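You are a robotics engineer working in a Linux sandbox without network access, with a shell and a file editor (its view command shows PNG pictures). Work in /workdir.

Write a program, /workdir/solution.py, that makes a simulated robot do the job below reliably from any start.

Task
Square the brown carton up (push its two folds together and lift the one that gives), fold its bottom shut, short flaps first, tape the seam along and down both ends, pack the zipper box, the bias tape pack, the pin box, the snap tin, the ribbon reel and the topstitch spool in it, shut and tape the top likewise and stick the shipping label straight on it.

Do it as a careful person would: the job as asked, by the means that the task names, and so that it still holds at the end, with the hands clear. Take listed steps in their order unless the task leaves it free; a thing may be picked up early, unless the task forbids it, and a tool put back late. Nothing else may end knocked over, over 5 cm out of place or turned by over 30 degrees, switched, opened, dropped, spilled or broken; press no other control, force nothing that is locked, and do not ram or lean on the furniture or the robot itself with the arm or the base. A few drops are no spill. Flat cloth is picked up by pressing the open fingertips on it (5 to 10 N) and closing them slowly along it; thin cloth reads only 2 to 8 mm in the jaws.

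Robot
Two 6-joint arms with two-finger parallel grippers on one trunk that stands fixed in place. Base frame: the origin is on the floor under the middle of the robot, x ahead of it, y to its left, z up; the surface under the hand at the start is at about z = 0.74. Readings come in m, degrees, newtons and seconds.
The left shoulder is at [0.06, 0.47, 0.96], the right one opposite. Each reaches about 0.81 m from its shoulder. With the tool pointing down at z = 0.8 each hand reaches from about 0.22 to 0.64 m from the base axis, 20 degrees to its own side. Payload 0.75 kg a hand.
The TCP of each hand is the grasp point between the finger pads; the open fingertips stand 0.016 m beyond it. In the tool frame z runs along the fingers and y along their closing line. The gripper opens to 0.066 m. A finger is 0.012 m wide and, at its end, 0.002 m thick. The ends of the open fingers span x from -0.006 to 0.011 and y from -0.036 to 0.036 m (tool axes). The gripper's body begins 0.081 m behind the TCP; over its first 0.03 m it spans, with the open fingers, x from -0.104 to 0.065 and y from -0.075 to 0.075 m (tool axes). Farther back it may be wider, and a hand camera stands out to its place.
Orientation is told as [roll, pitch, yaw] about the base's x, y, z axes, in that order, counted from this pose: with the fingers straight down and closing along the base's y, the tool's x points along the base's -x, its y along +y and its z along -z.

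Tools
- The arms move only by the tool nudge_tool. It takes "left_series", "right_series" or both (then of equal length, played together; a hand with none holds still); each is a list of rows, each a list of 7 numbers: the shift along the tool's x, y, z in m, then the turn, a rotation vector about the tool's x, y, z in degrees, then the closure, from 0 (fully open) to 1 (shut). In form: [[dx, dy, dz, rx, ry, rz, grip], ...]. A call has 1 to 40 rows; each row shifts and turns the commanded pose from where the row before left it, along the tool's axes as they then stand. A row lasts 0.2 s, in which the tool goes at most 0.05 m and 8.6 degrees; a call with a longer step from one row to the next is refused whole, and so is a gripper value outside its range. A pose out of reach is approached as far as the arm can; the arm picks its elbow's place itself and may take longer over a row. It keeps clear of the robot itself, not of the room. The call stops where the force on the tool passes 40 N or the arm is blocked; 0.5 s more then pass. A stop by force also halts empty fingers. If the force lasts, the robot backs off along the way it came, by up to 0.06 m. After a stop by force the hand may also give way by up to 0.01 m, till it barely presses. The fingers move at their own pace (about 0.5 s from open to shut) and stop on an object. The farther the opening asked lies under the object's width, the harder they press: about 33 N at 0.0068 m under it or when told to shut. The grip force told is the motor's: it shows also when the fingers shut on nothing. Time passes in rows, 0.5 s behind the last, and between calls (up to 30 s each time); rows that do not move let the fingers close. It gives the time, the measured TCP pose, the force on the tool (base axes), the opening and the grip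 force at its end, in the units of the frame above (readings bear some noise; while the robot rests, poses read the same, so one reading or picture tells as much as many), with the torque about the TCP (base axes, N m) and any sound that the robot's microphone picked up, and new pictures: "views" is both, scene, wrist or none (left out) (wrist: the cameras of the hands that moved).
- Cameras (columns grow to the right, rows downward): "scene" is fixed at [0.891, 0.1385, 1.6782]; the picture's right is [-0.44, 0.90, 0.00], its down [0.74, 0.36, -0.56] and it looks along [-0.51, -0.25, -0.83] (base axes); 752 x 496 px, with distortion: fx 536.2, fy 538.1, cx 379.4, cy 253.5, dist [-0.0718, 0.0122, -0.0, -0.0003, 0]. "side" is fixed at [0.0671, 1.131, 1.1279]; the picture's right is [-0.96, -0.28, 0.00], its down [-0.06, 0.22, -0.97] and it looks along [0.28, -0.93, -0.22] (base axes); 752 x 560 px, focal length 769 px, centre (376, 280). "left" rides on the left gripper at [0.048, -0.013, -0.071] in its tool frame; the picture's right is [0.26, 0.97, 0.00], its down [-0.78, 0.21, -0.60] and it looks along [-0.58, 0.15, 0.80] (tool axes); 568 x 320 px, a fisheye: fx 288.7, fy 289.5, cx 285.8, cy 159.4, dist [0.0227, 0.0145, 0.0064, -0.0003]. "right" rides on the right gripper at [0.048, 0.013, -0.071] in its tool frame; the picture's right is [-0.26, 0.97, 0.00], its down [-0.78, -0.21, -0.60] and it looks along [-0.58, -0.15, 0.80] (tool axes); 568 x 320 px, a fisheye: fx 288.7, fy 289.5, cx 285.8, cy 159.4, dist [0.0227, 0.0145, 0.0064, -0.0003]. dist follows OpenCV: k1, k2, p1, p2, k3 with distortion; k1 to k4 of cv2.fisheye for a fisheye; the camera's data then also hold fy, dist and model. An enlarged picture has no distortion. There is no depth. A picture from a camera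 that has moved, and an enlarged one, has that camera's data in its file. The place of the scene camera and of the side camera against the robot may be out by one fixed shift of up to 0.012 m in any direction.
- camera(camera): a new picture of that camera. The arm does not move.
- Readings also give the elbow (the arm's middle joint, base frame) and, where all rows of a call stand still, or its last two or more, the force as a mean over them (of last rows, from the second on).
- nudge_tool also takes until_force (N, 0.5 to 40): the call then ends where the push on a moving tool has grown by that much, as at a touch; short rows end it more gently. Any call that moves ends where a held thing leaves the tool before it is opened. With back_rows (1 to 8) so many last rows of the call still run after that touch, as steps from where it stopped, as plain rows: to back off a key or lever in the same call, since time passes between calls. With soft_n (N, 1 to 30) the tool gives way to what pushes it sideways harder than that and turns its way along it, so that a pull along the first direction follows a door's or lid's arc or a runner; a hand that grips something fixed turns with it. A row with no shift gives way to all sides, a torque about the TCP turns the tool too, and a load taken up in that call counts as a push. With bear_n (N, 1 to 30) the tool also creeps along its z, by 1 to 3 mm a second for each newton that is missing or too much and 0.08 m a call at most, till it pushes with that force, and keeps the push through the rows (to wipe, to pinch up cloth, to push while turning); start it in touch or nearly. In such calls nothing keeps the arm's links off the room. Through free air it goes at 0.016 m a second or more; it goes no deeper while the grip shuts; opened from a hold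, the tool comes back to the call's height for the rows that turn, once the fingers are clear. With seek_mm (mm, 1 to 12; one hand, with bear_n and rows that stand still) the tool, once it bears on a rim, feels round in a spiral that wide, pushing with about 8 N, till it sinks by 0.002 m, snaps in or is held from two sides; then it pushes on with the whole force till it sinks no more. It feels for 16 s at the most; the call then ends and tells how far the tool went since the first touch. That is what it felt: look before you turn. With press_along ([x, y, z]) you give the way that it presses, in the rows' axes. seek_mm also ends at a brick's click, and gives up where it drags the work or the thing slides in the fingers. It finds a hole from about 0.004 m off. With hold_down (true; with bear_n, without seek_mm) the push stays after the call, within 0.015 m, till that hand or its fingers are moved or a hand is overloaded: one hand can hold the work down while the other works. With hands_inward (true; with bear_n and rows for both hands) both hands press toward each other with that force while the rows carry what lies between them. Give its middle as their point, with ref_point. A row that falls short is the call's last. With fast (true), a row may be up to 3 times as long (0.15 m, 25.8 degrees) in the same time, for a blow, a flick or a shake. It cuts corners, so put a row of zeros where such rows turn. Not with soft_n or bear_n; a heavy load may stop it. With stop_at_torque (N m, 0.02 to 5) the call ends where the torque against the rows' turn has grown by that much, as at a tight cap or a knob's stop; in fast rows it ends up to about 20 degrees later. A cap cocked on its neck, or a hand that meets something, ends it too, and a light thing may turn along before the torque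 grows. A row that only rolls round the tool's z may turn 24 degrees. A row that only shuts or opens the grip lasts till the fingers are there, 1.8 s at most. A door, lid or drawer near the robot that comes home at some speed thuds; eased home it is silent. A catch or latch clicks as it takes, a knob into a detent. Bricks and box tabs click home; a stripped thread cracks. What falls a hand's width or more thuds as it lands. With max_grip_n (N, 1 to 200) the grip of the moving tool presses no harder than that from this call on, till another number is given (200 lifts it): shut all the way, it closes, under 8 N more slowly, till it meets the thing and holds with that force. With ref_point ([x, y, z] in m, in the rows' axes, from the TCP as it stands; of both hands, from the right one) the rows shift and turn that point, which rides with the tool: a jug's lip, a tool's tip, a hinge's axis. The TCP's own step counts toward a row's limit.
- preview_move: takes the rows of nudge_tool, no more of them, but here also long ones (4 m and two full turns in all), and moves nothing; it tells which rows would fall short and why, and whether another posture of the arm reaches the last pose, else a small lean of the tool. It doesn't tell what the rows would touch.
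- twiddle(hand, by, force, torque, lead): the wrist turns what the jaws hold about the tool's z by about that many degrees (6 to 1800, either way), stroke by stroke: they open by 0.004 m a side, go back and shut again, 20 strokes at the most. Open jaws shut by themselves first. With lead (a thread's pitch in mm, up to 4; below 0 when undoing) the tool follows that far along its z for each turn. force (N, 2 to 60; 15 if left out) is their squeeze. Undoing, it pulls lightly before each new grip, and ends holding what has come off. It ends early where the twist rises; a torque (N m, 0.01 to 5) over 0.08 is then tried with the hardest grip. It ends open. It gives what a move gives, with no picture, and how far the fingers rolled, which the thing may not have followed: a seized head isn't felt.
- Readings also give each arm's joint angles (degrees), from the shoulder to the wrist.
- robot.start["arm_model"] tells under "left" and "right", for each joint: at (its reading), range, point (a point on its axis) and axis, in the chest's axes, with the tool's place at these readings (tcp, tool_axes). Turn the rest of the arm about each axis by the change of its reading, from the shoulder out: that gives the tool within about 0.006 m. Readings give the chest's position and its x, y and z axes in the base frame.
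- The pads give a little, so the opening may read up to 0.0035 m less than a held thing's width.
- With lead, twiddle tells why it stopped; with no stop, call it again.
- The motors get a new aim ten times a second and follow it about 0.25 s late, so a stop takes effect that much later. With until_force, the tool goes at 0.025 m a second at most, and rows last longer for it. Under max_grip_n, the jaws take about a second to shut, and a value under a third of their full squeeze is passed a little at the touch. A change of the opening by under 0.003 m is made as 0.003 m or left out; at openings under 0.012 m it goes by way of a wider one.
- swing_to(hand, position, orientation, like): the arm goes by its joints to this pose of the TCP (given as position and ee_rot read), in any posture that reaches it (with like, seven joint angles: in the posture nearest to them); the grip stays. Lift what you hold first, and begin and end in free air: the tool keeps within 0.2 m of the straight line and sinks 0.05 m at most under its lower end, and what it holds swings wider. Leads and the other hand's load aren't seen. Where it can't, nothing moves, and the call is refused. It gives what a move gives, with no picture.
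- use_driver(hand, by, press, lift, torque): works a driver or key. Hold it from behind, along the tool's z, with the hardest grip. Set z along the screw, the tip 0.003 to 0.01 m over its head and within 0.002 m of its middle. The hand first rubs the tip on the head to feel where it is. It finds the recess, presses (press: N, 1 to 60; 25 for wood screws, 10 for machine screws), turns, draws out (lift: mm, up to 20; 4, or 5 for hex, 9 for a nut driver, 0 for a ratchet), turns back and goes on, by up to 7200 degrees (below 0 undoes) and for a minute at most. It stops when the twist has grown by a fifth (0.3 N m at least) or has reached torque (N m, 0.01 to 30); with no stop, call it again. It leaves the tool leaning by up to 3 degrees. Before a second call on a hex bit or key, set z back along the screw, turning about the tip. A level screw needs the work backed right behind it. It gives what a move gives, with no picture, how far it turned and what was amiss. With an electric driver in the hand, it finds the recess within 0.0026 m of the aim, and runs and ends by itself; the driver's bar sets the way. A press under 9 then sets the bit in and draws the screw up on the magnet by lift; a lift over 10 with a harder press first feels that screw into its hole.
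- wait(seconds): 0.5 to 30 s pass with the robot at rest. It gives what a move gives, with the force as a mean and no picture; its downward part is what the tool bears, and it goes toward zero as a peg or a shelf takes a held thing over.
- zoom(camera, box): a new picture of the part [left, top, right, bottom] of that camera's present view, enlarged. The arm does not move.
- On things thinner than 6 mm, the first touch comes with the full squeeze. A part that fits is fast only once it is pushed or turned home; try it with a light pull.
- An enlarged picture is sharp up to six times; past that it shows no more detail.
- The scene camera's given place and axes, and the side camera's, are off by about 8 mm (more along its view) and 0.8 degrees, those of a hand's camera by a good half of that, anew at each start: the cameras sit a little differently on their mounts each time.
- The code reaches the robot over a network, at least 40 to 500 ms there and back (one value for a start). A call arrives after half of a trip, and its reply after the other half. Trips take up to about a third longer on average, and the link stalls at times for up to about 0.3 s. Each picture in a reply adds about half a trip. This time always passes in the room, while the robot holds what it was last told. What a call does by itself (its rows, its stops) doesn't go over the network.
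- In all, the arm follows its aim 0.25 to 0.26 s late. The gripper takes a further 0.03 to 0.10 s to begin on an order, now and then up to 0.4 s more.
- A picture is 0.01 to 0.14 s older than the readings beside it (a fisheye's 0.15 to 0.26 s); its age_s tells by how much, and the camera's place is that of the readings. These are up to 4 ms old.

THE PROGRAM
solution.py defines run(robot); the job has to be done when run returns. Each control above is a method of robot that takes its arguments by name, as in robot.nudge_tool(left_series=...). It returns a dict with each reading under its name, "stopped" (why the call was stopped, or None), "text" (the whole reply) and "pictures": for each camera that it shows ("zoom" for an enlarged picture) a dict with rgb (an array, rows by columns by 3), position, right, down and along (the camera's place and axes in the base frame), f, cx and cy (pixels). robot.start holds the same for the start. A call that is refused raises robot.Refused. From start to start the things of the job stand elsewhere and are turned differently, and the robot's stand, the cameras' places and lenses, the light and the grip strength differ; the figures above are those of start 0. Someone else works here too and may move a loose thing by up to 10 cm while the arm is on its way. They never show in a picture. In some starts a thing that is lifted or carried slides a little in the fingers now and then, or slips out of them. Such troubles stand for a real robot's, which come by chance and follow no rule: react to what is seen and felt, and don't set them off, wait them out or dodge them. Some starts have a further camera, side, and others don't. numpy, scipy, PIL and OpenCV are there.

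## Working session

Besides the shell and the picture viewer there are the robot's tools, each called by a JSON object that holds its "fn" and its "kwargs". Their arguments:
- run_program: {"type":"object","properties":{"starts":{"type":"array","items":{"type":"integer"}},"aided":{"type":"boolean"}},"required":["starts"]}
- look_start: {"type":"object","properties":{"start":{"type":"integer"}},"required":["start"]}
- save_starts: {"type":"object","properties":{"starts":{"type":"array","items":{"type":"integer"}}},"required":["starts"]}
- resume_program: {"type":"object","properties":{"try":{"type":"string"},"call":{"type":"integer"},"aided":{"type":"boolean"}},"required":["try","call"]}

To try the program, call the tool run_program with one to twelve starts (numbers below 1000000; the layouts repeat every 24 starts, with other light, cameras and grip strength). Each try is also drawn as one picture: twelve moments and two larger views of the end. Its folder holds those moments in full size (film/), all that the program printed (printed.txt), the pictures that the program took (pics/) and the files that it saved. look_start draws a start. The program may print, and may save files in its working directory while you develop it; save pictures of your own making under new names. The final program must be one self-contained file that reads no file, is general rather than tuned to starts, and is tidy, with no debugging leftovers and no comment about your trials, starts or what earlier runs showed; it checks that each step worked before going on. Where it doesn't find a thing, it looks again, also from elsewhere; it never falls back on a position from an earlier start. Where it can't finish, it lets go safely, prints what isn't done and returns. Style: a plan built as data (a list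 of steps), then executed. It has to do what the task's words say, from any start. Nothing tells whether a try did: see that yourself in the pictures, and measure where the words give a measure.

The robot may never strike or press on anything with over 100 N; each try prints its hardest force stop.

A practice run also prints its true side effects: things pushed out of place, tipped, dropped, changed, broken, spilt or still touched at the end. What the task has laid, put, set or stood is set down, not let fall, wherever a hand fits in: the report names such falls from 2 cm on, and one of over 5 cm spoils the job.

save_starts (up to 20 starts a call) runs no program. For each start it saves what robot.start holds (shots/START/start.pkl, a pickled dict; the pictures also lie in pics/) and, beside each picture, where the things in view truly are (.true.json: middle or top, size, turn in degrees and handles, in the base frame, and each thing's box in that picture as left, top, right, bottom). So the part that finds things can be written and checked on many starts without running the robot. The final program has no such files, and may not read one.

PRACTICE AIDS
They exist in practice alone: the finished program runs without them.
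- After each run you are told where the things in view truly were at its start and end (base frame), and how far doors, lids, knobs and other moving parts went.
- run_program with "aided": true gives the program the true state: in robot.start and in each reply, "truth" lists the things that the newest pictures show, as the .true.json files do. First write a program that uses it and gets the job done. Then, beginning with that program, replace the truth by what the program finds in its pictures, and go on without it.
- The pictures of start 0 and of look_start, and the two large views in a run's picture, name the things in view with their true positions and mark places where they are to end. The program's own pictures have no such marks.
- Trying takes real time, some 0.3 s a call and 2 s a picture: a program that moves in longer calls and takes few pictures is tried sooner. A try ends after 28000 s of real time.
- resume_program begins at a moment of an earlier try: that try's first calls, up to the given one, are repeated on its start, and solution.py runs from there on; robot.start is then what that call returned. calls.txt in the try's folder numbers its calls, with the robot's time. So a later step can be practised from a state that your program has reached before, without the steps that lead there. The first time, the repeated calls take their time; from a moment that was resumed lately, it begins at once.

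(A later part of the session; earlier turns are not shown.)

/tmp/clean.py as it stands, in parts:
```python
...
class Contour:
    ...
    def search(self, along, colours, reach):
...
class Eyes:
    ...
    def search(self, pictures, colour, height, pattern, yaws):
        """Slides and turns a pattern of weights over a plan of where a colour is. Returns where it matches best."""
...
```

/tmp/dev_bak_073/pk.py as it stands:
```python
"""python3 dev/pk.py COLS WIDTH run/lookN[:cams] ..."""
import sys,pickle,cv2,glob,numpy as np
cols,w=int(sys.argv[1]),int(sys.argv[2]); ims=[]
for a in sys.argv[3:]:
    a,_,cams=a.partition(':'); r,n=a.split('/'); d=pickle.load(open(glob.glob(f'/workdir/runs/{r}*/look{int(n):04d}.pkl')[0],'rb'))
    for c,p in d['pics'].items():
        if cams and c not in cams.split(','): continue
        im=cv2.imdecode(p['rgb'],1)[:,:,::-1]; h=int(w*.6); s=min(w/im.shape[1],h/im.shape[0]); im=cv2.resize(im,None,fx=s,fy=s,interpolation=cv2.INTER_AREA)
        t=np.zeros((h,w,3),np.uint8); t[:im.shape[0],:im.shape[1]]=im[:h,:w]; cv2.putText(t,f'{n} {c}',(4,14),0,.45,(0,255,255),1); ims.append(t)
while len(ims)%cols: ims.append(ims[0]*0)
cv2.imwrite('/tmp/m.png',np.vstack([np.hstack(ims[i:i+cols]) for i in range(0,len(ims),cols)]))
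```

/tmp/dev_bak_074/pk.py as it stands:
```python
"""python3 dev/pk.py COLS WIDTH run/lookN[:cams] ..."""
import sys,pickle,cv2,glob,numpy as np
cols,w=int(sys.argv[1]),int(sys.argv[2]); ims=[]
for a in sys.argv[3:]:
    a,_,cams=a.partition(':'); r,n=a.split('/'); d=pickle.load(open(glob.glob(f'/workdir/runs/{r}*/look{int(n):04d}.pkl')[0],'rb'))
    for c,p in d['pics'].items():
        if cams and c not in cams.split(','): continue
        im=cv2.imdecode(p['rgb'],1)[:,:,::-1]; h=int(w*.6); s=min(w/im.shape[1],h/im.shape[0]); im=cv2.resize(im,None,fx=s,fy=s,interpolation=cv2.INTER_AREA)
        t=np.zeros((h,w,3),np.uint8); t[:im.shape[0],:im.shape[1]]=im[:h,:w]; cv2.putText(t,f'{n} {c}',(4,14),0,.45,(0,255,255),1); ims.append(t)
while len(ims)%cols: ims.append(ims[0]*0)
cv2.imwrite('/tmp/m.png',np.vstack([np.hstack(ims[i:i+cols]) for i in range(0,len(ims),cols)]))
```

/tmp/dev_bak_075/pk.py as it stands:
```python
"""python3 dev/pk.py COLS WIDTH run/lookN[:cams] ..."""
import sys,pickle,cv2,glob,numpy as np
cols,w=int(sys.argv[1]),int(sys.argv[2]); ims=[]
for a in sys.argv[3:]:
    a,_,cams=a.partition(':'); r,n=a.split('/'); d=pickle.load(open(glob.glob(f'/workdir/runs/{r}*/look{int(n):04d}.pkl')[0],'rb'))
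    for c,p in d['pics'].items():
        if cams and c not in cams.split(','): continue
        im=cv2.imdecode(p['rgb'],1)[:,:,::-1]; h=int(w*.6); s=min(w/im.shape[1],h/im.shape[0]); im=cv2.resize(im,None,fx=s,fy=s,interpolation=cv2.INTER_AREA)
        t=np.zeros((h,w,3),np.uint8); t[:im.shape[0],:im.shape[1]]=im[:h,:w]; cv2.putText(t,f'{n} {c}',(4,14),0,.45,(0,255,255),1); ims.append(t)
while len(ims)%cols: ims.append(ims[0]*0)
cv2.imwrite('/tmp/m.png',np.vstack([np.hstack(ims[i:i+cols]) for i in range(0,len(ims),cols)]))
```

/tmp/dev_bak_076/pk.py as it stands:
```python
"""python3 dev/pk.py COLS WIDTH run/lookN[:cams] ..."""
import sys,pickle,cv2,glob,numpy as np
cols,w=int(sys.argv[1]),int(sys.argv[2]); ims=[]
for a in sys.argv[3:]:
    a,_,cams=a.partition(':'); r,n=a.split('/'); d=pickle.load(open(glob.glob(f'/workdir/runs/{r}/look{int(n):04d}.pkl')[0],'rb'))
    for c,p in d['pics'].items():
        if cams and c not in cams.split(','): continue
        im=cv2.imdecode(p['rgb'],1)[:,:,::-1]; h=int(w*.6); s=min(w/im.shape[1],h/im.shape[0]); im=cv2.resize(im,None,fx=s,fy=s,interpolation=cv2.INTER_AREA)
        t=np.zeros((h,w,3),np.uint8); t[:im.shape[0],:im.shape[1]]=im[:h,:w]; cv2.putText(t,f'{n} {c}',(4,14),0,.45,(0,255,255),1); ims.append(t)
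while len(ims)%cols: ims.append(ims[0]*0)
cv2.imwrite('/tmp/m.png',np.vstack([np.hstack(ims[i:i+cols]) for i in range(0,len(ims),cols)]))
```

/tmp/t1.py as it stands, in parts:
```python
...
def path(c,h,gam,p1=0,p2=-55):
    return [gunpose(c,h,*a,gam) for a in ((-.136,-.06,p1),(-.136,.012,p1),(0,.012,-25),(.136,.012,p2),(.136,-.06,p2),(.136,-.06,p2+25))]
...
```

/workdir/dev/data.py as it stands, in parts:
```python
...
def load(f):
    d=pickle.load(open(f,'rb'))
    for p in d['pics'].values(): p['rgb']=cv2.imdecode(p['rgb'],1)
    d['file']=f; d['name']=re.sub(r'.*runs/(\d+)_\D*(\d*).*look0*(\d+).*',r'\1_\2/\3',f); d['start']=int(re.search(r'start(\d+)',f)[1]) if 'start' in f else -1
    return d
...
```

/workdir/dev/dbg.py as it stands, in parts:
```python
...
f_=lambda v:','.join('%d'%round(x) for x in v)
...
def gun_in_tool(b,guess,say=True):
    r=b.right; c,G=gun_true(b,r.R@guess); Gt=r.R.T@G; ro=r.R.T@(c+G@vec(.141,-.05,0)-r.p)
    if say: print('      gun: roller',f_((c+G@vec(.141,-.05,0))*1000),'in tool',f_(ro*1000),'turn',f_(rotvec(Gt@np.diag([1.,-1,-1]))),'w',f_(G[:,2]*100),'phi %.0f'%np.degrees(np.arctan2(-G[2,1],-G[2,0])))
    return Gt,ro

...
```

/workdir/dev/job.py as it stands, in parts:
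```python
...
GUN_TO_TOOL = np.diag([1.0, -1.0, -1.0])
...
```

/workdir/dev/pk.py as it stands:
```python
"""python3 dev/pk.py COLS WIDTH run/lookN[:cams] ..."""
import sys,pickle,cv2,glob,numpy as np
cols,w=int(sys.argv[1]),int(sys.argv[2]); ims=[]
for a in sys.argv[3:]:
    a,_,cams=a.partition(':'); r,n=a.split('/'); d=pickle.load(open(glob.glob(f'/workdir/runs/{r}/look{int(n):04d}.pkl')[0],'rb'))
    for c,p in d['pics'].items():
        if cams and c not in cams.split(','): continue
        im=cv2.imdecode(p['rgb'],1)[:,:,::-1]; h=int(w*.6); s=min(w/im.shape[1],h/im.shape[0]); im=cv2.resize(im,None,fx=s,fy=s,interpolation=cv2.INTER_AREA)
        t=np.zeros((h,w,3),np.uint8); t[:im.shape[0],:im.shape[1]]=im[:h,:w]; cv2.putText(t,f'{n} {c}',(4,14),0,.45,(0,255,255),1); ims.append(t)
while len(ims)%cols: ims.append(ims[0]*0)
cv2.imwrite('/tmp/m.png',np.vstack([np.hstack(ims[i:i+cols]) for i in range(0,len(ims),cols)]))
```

```bash
cd /workdir; for k in 7 10 13 15; do echo "#### $k"; awk '/^== square_up/{p=1} /^== stand_up/{p=0} p' runs/076_start$k/log.txt | python3 -c "
import sys,re
o=''
for l in sys.stdin:
    l=l.strip()
    if ' flat ' in l: o+=' F('+re.sub(r'.*flat (\S+) (\S+) sh (\S+).*',r'\1 \2 s\3',l)+')'
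    elif 'floor' in l: o+='\n  '+re.sub(r'\[(\d+)\] floor (\S+) height (\S+) landed (\S+):.*',r'[\1] fl\2 h\3 land\4',l)
    elif 'lifted' in l: o+=' '+re.sub(r'.*lifted (\S+) left (\S+):.*r e=(\S+) F=(\S+).*carton\((\S+) yaw (\S+) tilt (\d+)\).*?(rw=\d+|lw=\d+).*',r'L\1:\2 e\3 t\7 \8',l)[:60]
    else: o+=' {'+l[:70]+'}'
print(o)"; done
```

```text
#### 7
 {== square_up [] call 72 t=134} F(478,-142 -92 s2) F(484,-137 -110 s1) F(486,-179 -106 s2) F(485,-177 -109 s2) F(489,-181 -108 s2) F(490,-177 -108 s2) F(490,-171 -109 s2)
  [128] fl-0.0006 h0.0050 land0.0024 {STOP 139 stopped in row 1 (right hand): the force on the tool passed i} L14:0.0009 e1,-2,-1 t0 lw=15 L40:0.0013 e1,0,0 t0 lw=39 [146] lifted 142 left 0.0012: l e=4,-11,22 F=0,0,0 w=0.0 r e F(554,-23 -105 s20)
  [167] fl-0.0003 h0.0080 land0.0031 L23.938545302886638:0.0001 e0,-1,-2 t0 lw=26 L49.93854530288664:0.0001 e0,-2,-3 t0 lw=51 {STOP 176 stopped in row 13 (right hand): the force on the tool passed } {Setback in "square up": stopped in row 13 (right hand): the force on t} {SETBACK  176 Setback stopped in row 13 (right hand): the force on the } {== square_up [] call 181 t=317} F(540,-47 -120 s81) F(541,-47 -120 s81)
#### 10
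 {== square_up [] call 113 t=229} F(376,-137 -68 s2) F(450,-119 -85 s2) F(523,-119 -104 s2) F(531,-117 -112 s2) F(503,-181 -114 s2) F(494,-187 -114 s2) F(498,-184 -114 s2) F(503,-181 -112 s2) F(494,-187 -112 s2)
  [181] fl-0.0003 h0.0050 land0.0001 F(512,-186 -115 s2) F(502,-182 -111 s2) F(491,-185 -109 s2)
  [212] fl-0.0001 h0.0070 land0.0028 L14:0.0003 e-2,-1,-6 t0 lw=15 L40:0.0003 e-2,-1,-4 t0 lw=40 L142:0.0001 e11,-6,18 t0 rw=135 F(522,-173 -105 s75)
#### 13
 {== square_up [] call 53 t=130} F(427,-103 -89 s2) F(547,-113 -77 s3) F(570,-117 -102 s3) F(573,-114 -111 s2) F(491,-184 -110 s3) F(496,-183 -111 s3)
  [103] fl-0.0003 h0.0050 land0.0027 L14:-0.0001 e-2,-1,-4 t0 lw=16 L40:-0.0000 e-1,-1,-4 t0 lw=41 L142:-0.0003 e11,-6,18 t0 rw=135 F(525,-172 -107 s77)
#### 15
 {== square_up [] call 81 t=189} F(406,-185 -75 s2) F(506,-172 -77 s2) F(508,-168 -95 s2) F(497,-159 -106 s2) F(494,-156 -109 s1) F(493,-156 -109 s2) F(493,-186 -109 s2)
  [138] fl-0.0012 h0.0050 land-0.0001 F(508,-191 -114 s2) F(496,-187 -113 s3)
  [167] fl-0.0014 h0.0070 land0.0031 L14:0.0002 e-1,-2,-3 t0 lw=15 L40:0.0002 e-1,-1,-3 t0 lw=39 {STOP 184 stopped in row 15 (right hand): the force on the tool passed } {Setback in "square up": stopped in row 15 (right hand): the force on t} {SETBACK  184 Setback stopped in row 15 (right hand): the force on the } {== square_up [] call 189 t=420} F(518,-189 -115 s85) F(519,-191 -115 s87)
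```

```bash
cd /workdir; python3 - <<'E'
import pickle,glob,sys
sys.path.insert(0,'dev')
for k in (2,5,21,3,0,9,12,6,1):
    out=[]
    for f in sorted(glob.glob(f'runs/075_start{k}/look*.pkl')):
        d=pickle.load(open(f,'rb')); T=d['T']
        if d['step'] in('set_upright','pack'): break
        t=T.get('brown carton front top flap')
        if t:
            s='%s:%.1f'%(d['step'][:7],t['now'])
            if not out or out[-1][1]!=s: out.append((f[-7:-4],s))
    print(k,' '.join(a+' '+b for a,b in out)[:330]); print('    ',[l.split()[1][:6]+l.split()[-2] for l in open(f'runs/075_start{k}/log.txt') if l.startswith('== ') and 'end' not in l][3:13])
E
awk '/^== stand_up/{p=1} /^== fold_long/{p=0} p' runs/075_start5/log.txt | cut -c1-200;  awk '/^== lay_on/{p=1} p' runs/075_start2/log.txt | cut -c1-200 | head -8;  awk '/^== lay_on/{p=1} p' runs/075_start21/log.txt | cut -c1-200 | head -5
```

```text
2 004 survey:0.0 018 clear_t:0.0
     ['stand_224', 'fold_s237', 'crease247', 'fold_l265', 'tape286', 'lay_on534']
5 004 survey:0.0 018 clear_t:0.0 136 square_:0.3 221 crease_:2.4 228 crease_:2.8 248 fold_lo:4.9
     ['stand_192', 'fold_s205', 'crease215', 'fold_l233', 'tape254', 'lay_on332']
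21 017 clear_t:0.0 510 tape:4.5 607 tape:3.5
     ['stand_272', 'fold_s285', 'crease295', 'fold_l313', 'tape334', 'lay_on612']
3 018 clear_t:0.0 407 tape:1.4 504 tape:0.5
     ['stand_173', 'fold_s186', 'crease196', 'fold_l212', 'tape233', 'lay_on509', 'set_up523']
0 004 survey:0.0 016 clear_t:0.0 072 square_:0.0
     ['stand_147', 'fold_s160', 'crease170', 'fold_l187', 'tape208', 'lay_on484', 'set_up498', 'centre509', 'spread512', 'pack520']
9 003 survey:0.0 015 clear_t:0.0 158 square_:0.0
     ['stand_181', 'fold_s194', 'crease204', 'fold_l221', 'tape242', 'lay_on508', 'set_up522', 'centre533', 'spread536', 'pack544']
12 006 survey:0.0 015 clear_t:0.0 492 tape:1.3
     ['stand_157', 'fold_s170', 'crease180', 'fold_l196', 'tape217', 'lay_on497', 'set_up511', 'centre522', 'spread525', 'pack533']
6 007 survey:0.0 079 clear_t:0.0 163 square_:0.0 176 square_:0.9 210 square_:0.6 223 square_:0.0 225 square_:-0.3 259 square_:0.2
     ['stand_281', 'fold_s294', 'crease304', 'fold_l321', 'tape342', 'lay_on626', 'set_up640', 'centre651', 'spread654', 'pack662']
1 003 survey:0.0 043 clear_t:0.0 090 square_:0.0 142 crease_:0.0 169 fold_lo:0.9 248 tape:1.4 329 tape:1.2 426 tape:0.7
     ['stand_113', 'fold_s126', 'crease136', 'fold_l154', 'tape175']
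== stand_up [] call 192 t=376
   [195] flat 516,-167 -106 sh 76 q0.85/373 err -6,-2,0 sh 74.9 tilt 0
   [200] pinched: l e=1,-1,1 F=-2,2,3 w=2.4 r e=1,2,1 F=-1,0,1 w=3.6   [200] T carton(520,-194,744 yaw -106.0 tilt 2)  bb=0 fb=2 lb=0 lw=91 rb=-2 rw=91
== fold_short_flaps [] call 205 t=412
   [208] carton 442,-143,-45 sh 88 fl 0,18,-1,-6 q0.83/512 err -3,-3,-1 sh 88 fl 1,18,0,-6 
   [215] carton 450,-150,-44 sh 88 fl 0,56,-3,57 q0.83/468 err -4,-3,0 sh 88 fl -1,55,-2,59 
== crease_short_flaps [] call 215 t=449
   STOP 219 stopped in row 7 (right hand): the held thing left the tool; the commanded pose is now the measured one
   [221] shut: l e=-1,2,-2 F=1,0,1 w=66.0 r e=2,0,9 F=1,0,-3 w=17.3   [221] T carton(398,-210,884 yaw -43.0 tilt 90)  bb=0 bt=1 fb=-1 ft=2 rb=161 rw=86
   STOP 226 stopped in row 7 (right hand): the held thing left the tool; the commanded pose is now the measured one
   [228] shut: l e=-1,2,-2 F=0,1,0 w=66.0 r e=0,2,5 F=1,0,-3 w=16.6   [228] T carton(390,-202,879 yaw -45.0 tilt 90)  bb=0 fb=-1 ft=2 lb=159 lt=0 lw=87
   [233] carton 449,-142,-45 sh 88 fl -1,92,-1,93 q0.83/488 err -3,-2,0 sh 88 fl -1,92,0,94 
== lay_on_side [] call 534 t=1018
   [537] carton 436,-164,-48 sh 87 fl 86,90,90,90 q0.77/353 err 5,1,0 sh 88 fl 90,93,90,91 
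   [543] pinched: l e=-5,7,-21 F=-10,14,-2 w=0.0 r e=19,-21,19 F=12,-11,4 w=0.0   [543] T carton(354,-214,897 yaw -52.0 tilt 90)  bt=1 lt=1 lw=87 rb=92 rt=2 rw=87
   SETBACK 543 the jaws missed a flap [632, 474]
   [552] carton 418,-163,-45 sh 87 fl 86,90,89,90 q0.77/313 err 5,1,0 sh 88 fl 90,92,90,90 
   [558] pinched: l e=-15,5,-22 F=-17,18,0 w=0.0 r e=21,-23,19 F=16,-12,5 w=0.0   [558] T carton(359,-237,884 yaw -43.0 tilt 90)  bt=-1 lt=2 lw=87 rb=92 rt=1 rw=87
   SETBACK 558 the jaws missed a flap [632, 474]
   [567] carton 409,-172,-40 sh 88 fl 86,89,89,90 q0.71/341 err 5,1,0 sh 88 fl 90,92,90,90 
== lay_on_side [] call 612 t=1220
   [615] carton 490,-211,-57 sh 88 fl 89,90,88,90 q0.78/378 err 5,-5,-1 sh 88 fl 90,93,90,92 
   [621] pinched: l e=3,13,-21 F=-8,16,1 w=0.0 r e=18,-28,15 F=11,-14,4 w=0.0   [621] T carton(423,-254,883 yaw -59.0 tilt 90)  bt=3 lt=2 lw=87 rb=92 rt=0 rw=87
   SETBACK 621 the jaws missed a flap [632, 474]
   [631] carton 483,-198,-52 sh 87 fl 89,90,89,90 q0.76/349 err 5,-5,0 sh 88 fl 90,93,90,92 
```

```bash
cd /workdir; awk '/^== take_gun/{p++} p>=2' runs/076_start15/log.txt | grep -v "carton [0-9]\|both held" | cut -c1-260; python3 dev/pk.py 3 520 076_start15/304 076_start15/306 076_start15/334 076_start15/345; python3 - <<'E'
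import pickle,glob,sys
sys.path.insert(0,'dev')
import numpy as np
for n in (304,306,334,345,373):
    try: d=pickle.load(open(f'runs/076_start15/look{n:04d}.pkl','rb')); print(n,d['T'].get('red tape gun'))
    except Exception as e: print(e)
E
```

```text
== take_gun [] call 302 t=738
   [304] tape gun 701,-426,107 moved 246,205,0 s0.45
   [306] tape gun 700,-428,108 moved -1,-2,0 s0.78
   STOP 313 stopped in row 1 (right hand): the force on the tool passed its limit at 46 N (the readings are from after the stop); the commanded pose is now the measured one
Setback in "take gun": stopped in row 1 (right hand): the force on the tool passed its limit at 46 N (the readings are from after the stop); the commanded pose is now the measured one
   SETBACK  313 Setback stopped in row 1 (right hand): the force on the tool passed its limit  [983, 976, 815, 789]
== fold_long_flaps [] call 318 t=775
== take_gun [] call 332 t=812
   [334] tape gun 701,-428,109 moved 1,0,0 s0.80
   NOTE 342 right hand out of reach, approached as far as the arm can: row 1 (row 1: the arm can't take that pose from this posture; short by 0.0 m and 4.0 degrees)
   [345] tape gun 698,-427,111 moved -3,1,0 s0.81
   STOP 352 stopped in row 1 (right hand): the force on the tool passed its limit at 64 N (the readings are from after the stop); the commanded pose is now the measured one
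Setback in "take gun": stopped in row 1 (right hand): the force on the tool passed its limit at 64 N (the readings are from after the stop); the commanded pose is now the measured one
   SETBACK  352 Setback stopped in row 1 (right hand): the force on the tool passed its limit  [983, 976, 815, 789]
   STOP 354 stopped in row 1 (right hand): the force on the tool changed by as much as was asked; the commanded pose now lies on the row's line, as far along as the tool go
== fold_long_flaps [] call 357 t=870
== take_gun [] call 371 t=906
   [373] tape gun 702,-427,113 moved 4,0,0 s0.80
   NOTE 381 right hand out of reach, approached as far as the arm can: row 1 (row 1: the arm can't take that pose from this posture; short by 0.0 m and 3.0 degrees)
   [384] tape gun 699,-428,115 moved -2,-1,0 s0.82
   [395] tape gun 696,-430,118 moved -3,-3,0 s0.72
   STOP 402 stopped in row 1 (right hand): the force on the tool passed its limit at 42 N (the readings are from after the stop); the commanded pose is now the measured one
Setback in "take gun": stopped in row 1 (right hand): the force on the tool passed its limit at 42 N (the readings are from after the stop); the commanded pose is now the measured one
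   SETBACK  402 Setback stopped in row 1 (right hand): the force on the tool passed its limit  [983, 976, 815, 789]
GAVE UP ('fold_long_flaps',)
304 None
306 None
334 None
345 None
373 None
```

View /tmp/m.png

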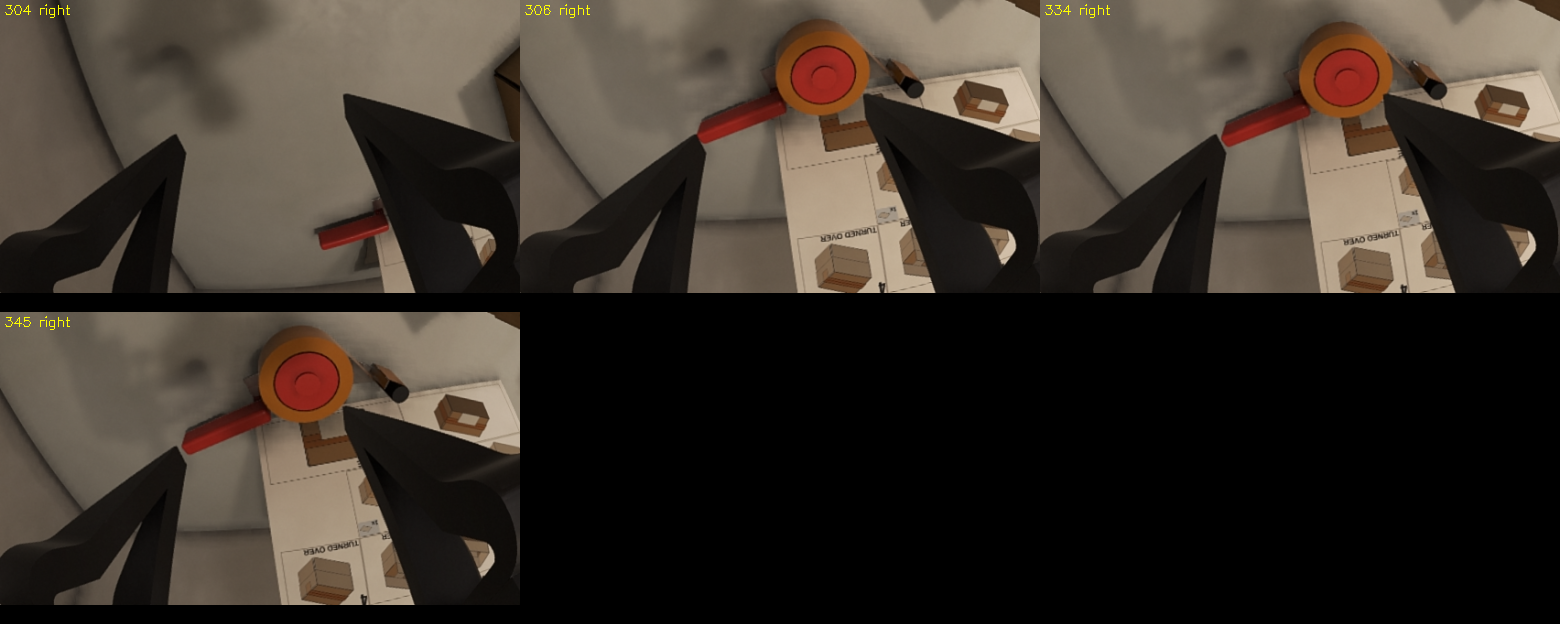

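```bash
cd /workdir; for r in 075 076; do grep -H "floor" runs/${r}_start*/log.txt | sed -E 's/runs.[0-9]+_start([0-9]+).*height 0.00([0-9])0 landed (-?[0-9.]+).*/\1:h\2>\3/' | tr '\n' ' '; echo; done; echo; grep -H "missed\|left the tool" runs/076_start*/log.txt | grep -v "row [4-7] (right" | cut -c1-150 | head -20; echo; grep -H "moved" runs/076_start*/log.txt | python3 -c "
import sys,re
for l in sys.stdin:
    m=re.search(r'moved (-?\d+),(-?\d+)',l)
    if m and abs(int(m[1]))+abs(int(m[2]))>30: print(l.strip()[5:130])" | head -40; cat dev/dry.py | head -60
```

```text
0:h4>0.0027 1:h4>0.0028 12:h4>0.0031 14:h4>0.0019 14:h4>0.0017 16:h4>0.0032 16:h4>0.0031 16:h4>0.0031 2:h4>0.0032 2:h4>0.0030 2:h4>0.0035 20:h4>0.0000 20:h6>0.0031 21:h4>0.0023 21:h4>0.0029 21:h4>0.0030 3:h4>0.0029 3:h4>0.0034 5:h4>-0.0006 5:h6>0.0028 6:h4>0.0021 6:h4>0.0022 6:h4>0.0026 9:h4>0.0027 
10:h5>0.0001 10:h7>0.0028 11:h5>0.0025 13:h5>0.0027 15:h5>-0.0001 15:h7>0.0031 17:h5>0.0029 18:h5>0.0024 19:h5>0.0106 19:h3>0.0022 22:h5>0.0030 23:h5>0.0034 4:h5>0.0032 7:h5>0.0024 7:h8>0.0031 

runs/076_start11/log.txt:Setback in "brace feet": the jaws missed a flap
runs/076_start11/log.txt:   SETBACK  177 Setback the jaws missed a flap [983, 976, 559, 548, 495]
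runs/076_start15/log.txt:   STOP 245 stopped in row 3 (right hand): the held thing left the tool; the commanded pose is now the measured one
runs/076_start15/log.txt:   STOP 285 stopped in row 11 (right hand): the held thing left the tool; the commanded pose is now the measured one
runs/076_start15/log.txt:Setback in "lay tape": stopped in row 11 (right hand): the held thing left the tool; the commanded pose is now the measured o
runs/076_start15/log.txt:   SETBACK  285 Setback stopped in row 11 (right hand): the held thing left the tool; the comm [983, 976, 879]
runs/076_start19/log.txt:Setback in "brace feet": the jaws missed a flap
runs/076_start19/log.txt:   SETBACK  183 Setback the jaws missed a flap [983, 976, 559, 548, 495]
runs/076_start19/log.txt:Setback in "brace feet": the jaws missed a flap
runs/076_start19/log.txt:   SETBACK  218 Setback the jaws missed a flap [983, 976, 559, 548, 495]
runs/076_start23/log.txt:   STOP 191 stopped in row 9 (right hand): the held thing left the tool; the commanded pose is now the measured one
runs/076_start23/log.txt:   STOP 619 stopped in row 8 (right hand): the held thing left the tool; the commanded pose is now the measured one
runs/076_start7/log.txt:   STOP 244 stopped in row 9 (right hand): the held thing left the tool; the commanded pose is now the measured one
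runs/076_start7/log.txt:   STOP 625 stopped in row 8 (right hand): the held thing left the tool; the commanded pose is now the measured one

076_start13/log.txt:   [854] tape gun 480,-534,10 moved 21,11,0 s0.69 err 0,0,0 z 740 tilt 0
076_start15/log.txt:   [304] tape gun 701,-426,107 moved 246,205,0 s0.45
076_start7/log.txt:   [31] bias tape pack 449,131,-73 moved 15,57,0 s0.72 err -7,-22,1 z 740 tilt 0
076_start8/log.txt:   [73] ribbon reel 674,-74,-65 moved 43,16,0 s0.70 err -8,1,0 z 740 tilt 0
"""dry run: python3 dev/dry.py START  (ideal arms, no contacts but a crude table)"""
import sys,json,pickle,importlib.util,os
sys.path.insert(0,'/workdir/dev')
from core import *
import lib,dbg,geom
from scipy.spatial import cKDTree
class Fake:
    class Refused(Exception): pass
    def __init__(s,k):
        s.start=pickle.load(open(f'/workdir/shots/{k}/start.pkl','rb')); T={}
        for c in ('left','right','side','scene'):
            f=f'/workdir/shots/{k}/pics/000_{c}.true.json'
            if os.path.exists(f): T.update({t['name']:t for t in json.load(open(f))['things']})
        s.start['truth']=list(T.values()); s.A={h:Arm(h) for h in SIDES}; s.t=0; s.minq5=99
        for a in s.A.values(): a.read(s.start); a.rebase()
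    def adopt(s,b):
        import copy; s.A=copy.deepcopy(b.arms)
    def reply(s):
        r=dict(s.start,text='',stopped=None,t=s.t)
        for h,a in s.A.items():
            r[h+'_position']=a.p; r[h+'_ee_rot']=lib.R2rpy(a.R); r[h+'_joint angles']=np.insert(a.q,2,0); r[h+'_width']=max(.02*(a.grip>.9),.066*(1-a.grip))
        return r
    def nudge_tool(s,**k):
        n=max(len(k.get(h+'_series',[])) for h in SIDES); worst={}; s.n=getattr(s,'n',0)+1
        for i in range(n):
            for h,a in s.A.items():
                if h+'_series' not in k: continue
                row=k[h+'_series'][i]
                assert np.linalg.norm(row[:3])<=.05 and np.linalg.norm(row[3:6])<=8.6
                a.aim=(a.aim[0]+a.aim[1]@row[:3],a.aim[1]@rot(row[3:6])); a.grip=row[6]
                qc=a.joints(*a.aim,a.q)
                if qc is None: continue
                lo=qc+a.lag(a.q,np.ones(6)); hi=qc+a.lag(a.q,-np.ones(6)); q=np.clip(a.q,lo,hi)
                if np.abs(q-a.q).max()>32: print('   DRY: fast joints',h,np.round(a.q),np.round(q))
                a.q=q; a.p,a.R=a.chain(q)[:2]
            C={h:geom.cloud(a,a.q,.066*(1-a.grip)) for h,a in s.A.items()}
            for h in SIDES:
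                if h+'_series' not in k: continue
                for part,P in C[h].items():
                    for name,box in {**geom.BASE,**geom.OBST}.items():
                        d=geom.sdf(P,*box).min()-geom.RAD.get(part,0); key=f'{h[0]}.{part}/{name}'
                        if d<(-1 if name[:3] in('box','tab') and part in('tip','finger','pay') else 0 if part in('tip','finger') else .005): worst[key]=min(worst.get(key,(9,)),(d,i))
            d=cKDTree(np.vstack(list(C['left'].values()))).query(np.vstack(list(C['right'].values())))[0].min()
            if d<.02: worst['hands']=min(worst.get('hands',(9,)),(d,i))
        if worst:
            import traceback; ln=[f.lineno for f in traceback.extract_stack() if f.filename.endswith(('solution.py','job.py'))]
            print('   near',ln[-2:],' '.join(f'{k}={d*1000:.0f}@{i}/{n}' for k,(d,i) in worst.items()))
        s.t+=.2*n+.7
        return s.reply()
    def wait(s,seconds): s.t+=seconds; return s.reply()
    def camera(s,camera): return dict(pictures=s.start['pictures'],truth=s.start['truth'])
    def zoom(s,camera,box): return dict(pictures={'zoom':s.start['pictures'][camera]},truth=s.start['truth'])
if __name__=='__main__':
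    f=Fake(int(sys.argv[1])); dbg.Dbg.save=lambda s,n:None; dbg.Dbg.say=lambda s:None
    oc=Arm.solve; seen=set()
    def command(a,*x):
        r=oc(a,*x)
        if a.short>.001:
            import traceback; ln=tuple(f.lineno for f in traceback.extract_stack() if f.filename.endswith('job.py'))
            if (ln,a.short//.008) not in seen: seen.add((ln,a.short//.008)); print('   short',ln,a.side,'%.0f'%(a.short*1000))
```

```bash
cd /workdir; cat > /tmp/tw.py <<'E'
import pickle,glob,sys,types
sys.path.insert(0,'dev')
from harness import *
rows=[]
for run in ('076_start13','076_start23','076_start17','076_start7','076_start22','075_start1','075_start2','075_start21','075_start3'):
    out=[]
    for f in sorted(glob.glob(f'runs/{run}/look*.pkl')):
        d=pickle.load(open(f,'rb'))
        if d['step'] not in('lay_tape','tape') or 'red tape gun' not in d['T']: continue
        r=types.SimpleNamespace(**d['arms']['right'])
        if not .02<r.width<.035: continue
        b=types.SimpleNamespace(right=r,T=d['T'])
        Gt,ro=gun_in_tool(b,GUN_TO_TOOL,False)
        a=np.degrees(np.arctan2(ro[1],ro[0])-np.arctan2(.033,.191))
        out.append((r.width*1000,a)); rows.append((run,r.width*1000,a))
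    o=np.array(out); w0=np.min(o[:,0]); print(run,'w0 %.1f'%w0,end=' ')
    for lo,hi in((0,.35),(.35,.7),(.7,1.2),(1.2,2),(2,3.2),(3.2,9)):
        m=(o[:,0]-w0>=lo)&(o[:,0]-w0<hi)
        if m.any():
            A=o[m,1]; print(f'| {lo}: n{m.sum()}',f_(np.percentile(A,[5,50,95])),end=' ')
    print()
E
export OMP_NUM_THREADS=1; python3 /tmp/tw.py
```

```text
076_start13 w0 20.5 | 0: n4 -2,-1,-1 | 0.35: n2 -4,-4,-4 | 1.2: n6 -8,-1,-1 | 2: n15 -12,-9,-2 | 3.2: n150 -18,-13,16 
076_start23 w0 21.8 | 0: n6 -2,-1,-1 | 0.35: n2 -6,-6,-6 | 0.7: n10 -7,-6,4 | 1.2: n8 -9,-1,7 | 2: n13 -12,7,10 | 3.2: n28 11,13,14 
076_start17 w0 21.6 | 0: n25 -2,1,4 | 0.35: n10 -2,-2,5 | 0.7: n3 -4,-3,5 | 1.2: n1 -7,-7,-7 
076_start7 w0 21.8 | 0: n26 -3,1,4 | 0.35: n9 -5,-4,5 | 0.7: n3 -7,-6,-5 
076_start22 w0 21.6 | 0: n19 -4,-1,2 | 0.35: n8 -4,-3,3 | 0.7: n4 -6,0,4 | 1.2: n5 -9,5,6 
075_start1 w0 21.8 | 0: n5 0,0,0 | 0.7: n20 -7,5,5 | 1.2: n8 7,8,8 | 2: n17 -14,-12,-9 | 3.2: n6 -21,-19,-16 
075_start2 w0 21.6 | 0: n17 -1,2,4 | 0.35: n16 -2,5,5 | 0.7: n10 -5,-4,-3 | 1.2: n4 -6,-6,-5 | 2: n4 -10,-10,-9 
075_start21 w0 21.5 | 0: n56 -3,1,2 | 0.35: n5 -2,4,5 | 0.7: n6 -6,-5,-4 
075_start3 w0 21.7 | 0: n46 0,2,3 | 0.35: n10 -3,-3,-2 | 0.7: n5 -5,-4,4 | 1.2: n5 -7,7,8 
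```

```bash
cd /workdir; grep -A6 "\[128\]" runs/076_start7/log.txt | cut -c1-250; grep -h "lifted 1[34]" runs/076_start{4,11,13,17,18,19,22,23}/log.txt | cut -c1-170; python3 dev/pk.py 3 520 076_start7/128 076_start7/142 076_start7/146 076_start13/103 076_start13/$(grep "lifted 40" runs/076_start13/log.txt | sed -E 's/ *\[([0-9]+)\].*/\1/') 076_start13/$(grep "lifted 142" runs/076_start13/log.txt | sed -E 's/ *\[([0-9]+)\].*/\1/')
```

```text
   [128] floor -0.0006 height 0.0050 landed 0.0024: l e=-3,-2,8 F=-14,22,16 w=0.0 r e=10,0,14 F=3,-7,22 w=0.0   [128] T carton(500,-172,742 yaw -110.0 tilt 0)  bb=0 bt=0 fb=0 ft=0 lb=0 lw=2
   STOP 139 stopped in row 1 (right hand): the force on the tool passed its limit at 40 N (the readings are from after the stop); the commanded pose is now the measured one
   [142] lifted 14 left 0.0009: l e=4,-11,22 F=0,3,3 w=0.0 r e=1,-2,-1 F=3,-4,-5 w=65.9   [142] T carton(511,-179,742 yaw -109.0 tilt 0)  bb=0 bt=0 fb=0 lb=0 lt=0 lw=15
   [144] lifted 40 left 0.0013: l e=5,-11,22 F=0,2,2 w=0.0 r e=1,0,0 F=-1,-2,-4 w=65.9   [144] T carton(512,-175,742 yaw -109.0 tilt 0)  bb=0 fb=0 lb=0 lw=39 rb=0 rw=39
   [146] lifted 142 left 0.0012: l e=4,-11,22 F=0,0,0 w=0.0 r e=5,0,31 F=-19,-16,26 w=66.2   [146] T carton(553,-25,742 yaw -103.0 tilt 0)  bb=0 bt=0 fb=0 ft=0 lb=0 rt=0
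   [153] flat 554,-23 -105 sh 20 q0.89/313 err 0,1,0 sh 20.5 tilt 0
   [167] floor -0.0003 height 0.0080 landed 0.0031: l e=3,-5,9 F=-5,6,10 w=0.0 r e=1,3,0 F=-1,-1,0 w=0.0   [167] T carton(563,-27,742 yaw -104.0 tilt 0)  bb=0 bt=0 fb=0 lb=0 lw=17 rw=17
   [134] lifted 14 left -0.0002: l e=8,-8,21 F=-3,5,12 w=0.0 r e=-1,0,-5 F=3,-4,-4 w=65.9   [134] T carton(515,-216,742 yaw -114.0 tilt 0)  bb=0 fb=0 lb=0 lw=16 rb=0 rw=1
   [138] lifted 142 left 0.0000: l e=17,-3,21 F=1,4,10 w=0.0 r e=9,-6,18 F=-11,-15,21 w=65.4   [138] T carton(532,-197,742 yaw -108.0 tilt 0)  bb=0 fb=0 lb=0 rb=2 rt=0 rw
   [144] lifted 14 left 0.0000: l e=6,-9,21 F=-3,4,12 w=0.0 r e=0,-1,-2 F=3,-2,-5 w=65.9   [144] T carton(512,-193,744 yaw -116.0 tilt 1)  bb=0 bt=0 fb=0 lb=0 lt=0 lw=15
   [148] lifted 142 left -0.0001: l e=15,-4,21 F=1,6,9 w=0.0 r e=12,-6,17 F=-9,-15,20 w=65.4   [148] T carton(530,-175,742 yaw -110.0 tilt 0)  bb=0 fb=0 lb=0 rb=2 rt=0 rw
   [116] lifted 14 left -0.0001: l e=7,-10,21 F=-4,5,14 w=0.0 r e=-2,-1,-4 F=3,-3,-5 w=66.0   [116] T carton(517,-197,743 yaw -113.0 tilt 0)  bb=0 bt=0 fb=0 lb=0 lw=16 rb
   [120] lifted 142 left -0.0003: l e=17,-5,21 F=2,4,11 w=0.0 r e=11,-6,18 F=-10,-16,19 w=65.1   [120] T carton(535,-178,742 yaw -107.0 tilt 0)  bb=0 fb=0 lb=0 rb=2 rt=0 
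   [109] lifted 14 left 0.0000: l e=6,-9,21 F=-3,6,12 w=0.0 r e=0,-2,-3 F=2,-4,-4 w=66.0   [109] T carton(508,-199,742 yaw -111.0 tilt 0)  bb=0 bt=0 fb=0 lb=0 lw=17 rb=0
   [113] lifted 142 left -0.0001: l e=14,-5,21 F=2,5,10 w=0.0 r e=11,-9,18 F=-9,-16,20 w=65.5   [113] T carton(524,-181,742 yaw -106.0 tilt 0)  bb=0 fb=0 lb=0 rb=2 rt=0 r
   [148] lifted 14 left 0.0001: l e=6,-9,21 F=-3,6,14 w=0.0 r e=-2,-2,-5 F=2,-3,-4 w=66.0   [148] T carton(510,-197,744 yaw -114.0 tilt 1)  bb=0 fb=0 lb=0 lw=16 rb=0 rw=1
   [152] lifted 142 left 0.0002: l e=16,-4,21 F=3,4,11 w=0.0 r e=14,-8,17 F=-9,-13,19 w=65.2   [152] T carton(527,-179,742 yaw -108.0 tilt 0)  bb=0 fb=0 lb=0 rb=2 rt=0 rw
   [150] lifted 14 left -0.0001: l e=4,-10,21 F=-3,4,14 w=0.0 r e=-5,2,-2 F=3,-2,-6 w=65.9   [150] T carton(511,-195,743 yaw -114.0 tilt 1)  bb=0 fb=0 lb=0 lw=17 rb=0 rt=
   [154] lifted 142 left -0.0002: l e=12,-6,20 F=0,6,11 w=0.0 r e=8,-4,19 F=-10,-16,19 w=65.5   [154] T carton(527,-178,742 yaw -108.0 tilt 0)  bb=0 fb=0 lb=0 rb=2 rt=0 r
   [117] lifted 14 left -0.0000: l e=7,-8,21 F=-4,7,12 w=0.0 r e=0,-1,-3 F=3,-2,-5 w=66.0   [117] T carton(517,-195,743 yaw -115.0 tilt 1)  bb=0 fb=0 lb=0 rb=0 rt=0 rw=16
   [121] lifted 142 left -0.0002: l e=15,-4,21 F=2,6,9 w=0.0 r e=12,-5,18 F=-10,-13,18 w=65.5   [121] T carton(534,-178,742 yaw -110.0 tilt 0)  bb=0 fb=0 lb=0 rb=2 rt=0 r
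   [109] lifted 14 left -0.0005: l e=9,-10,21 F=-1,3,14 w=0.0 r e=-2,1,-5 F=2,-2,-5 w=66.0   [109] T carton(523,-185,742 yaw -115.0 tilt 0)  bb=0 fb=0 lb=0 lw=16 rb=0 rw=
   [113] lifted 142 left -0.0002: l e=18,-5,22 F=3,5,11 w=0.0 r e=11,-4,21 F=-10,-15,19 w=65.5   [113] T carton(542,-165,742 yaw -109.0 tilt 0)  bb=0 fb=0 lb=0 rb=2 rt=0 
```

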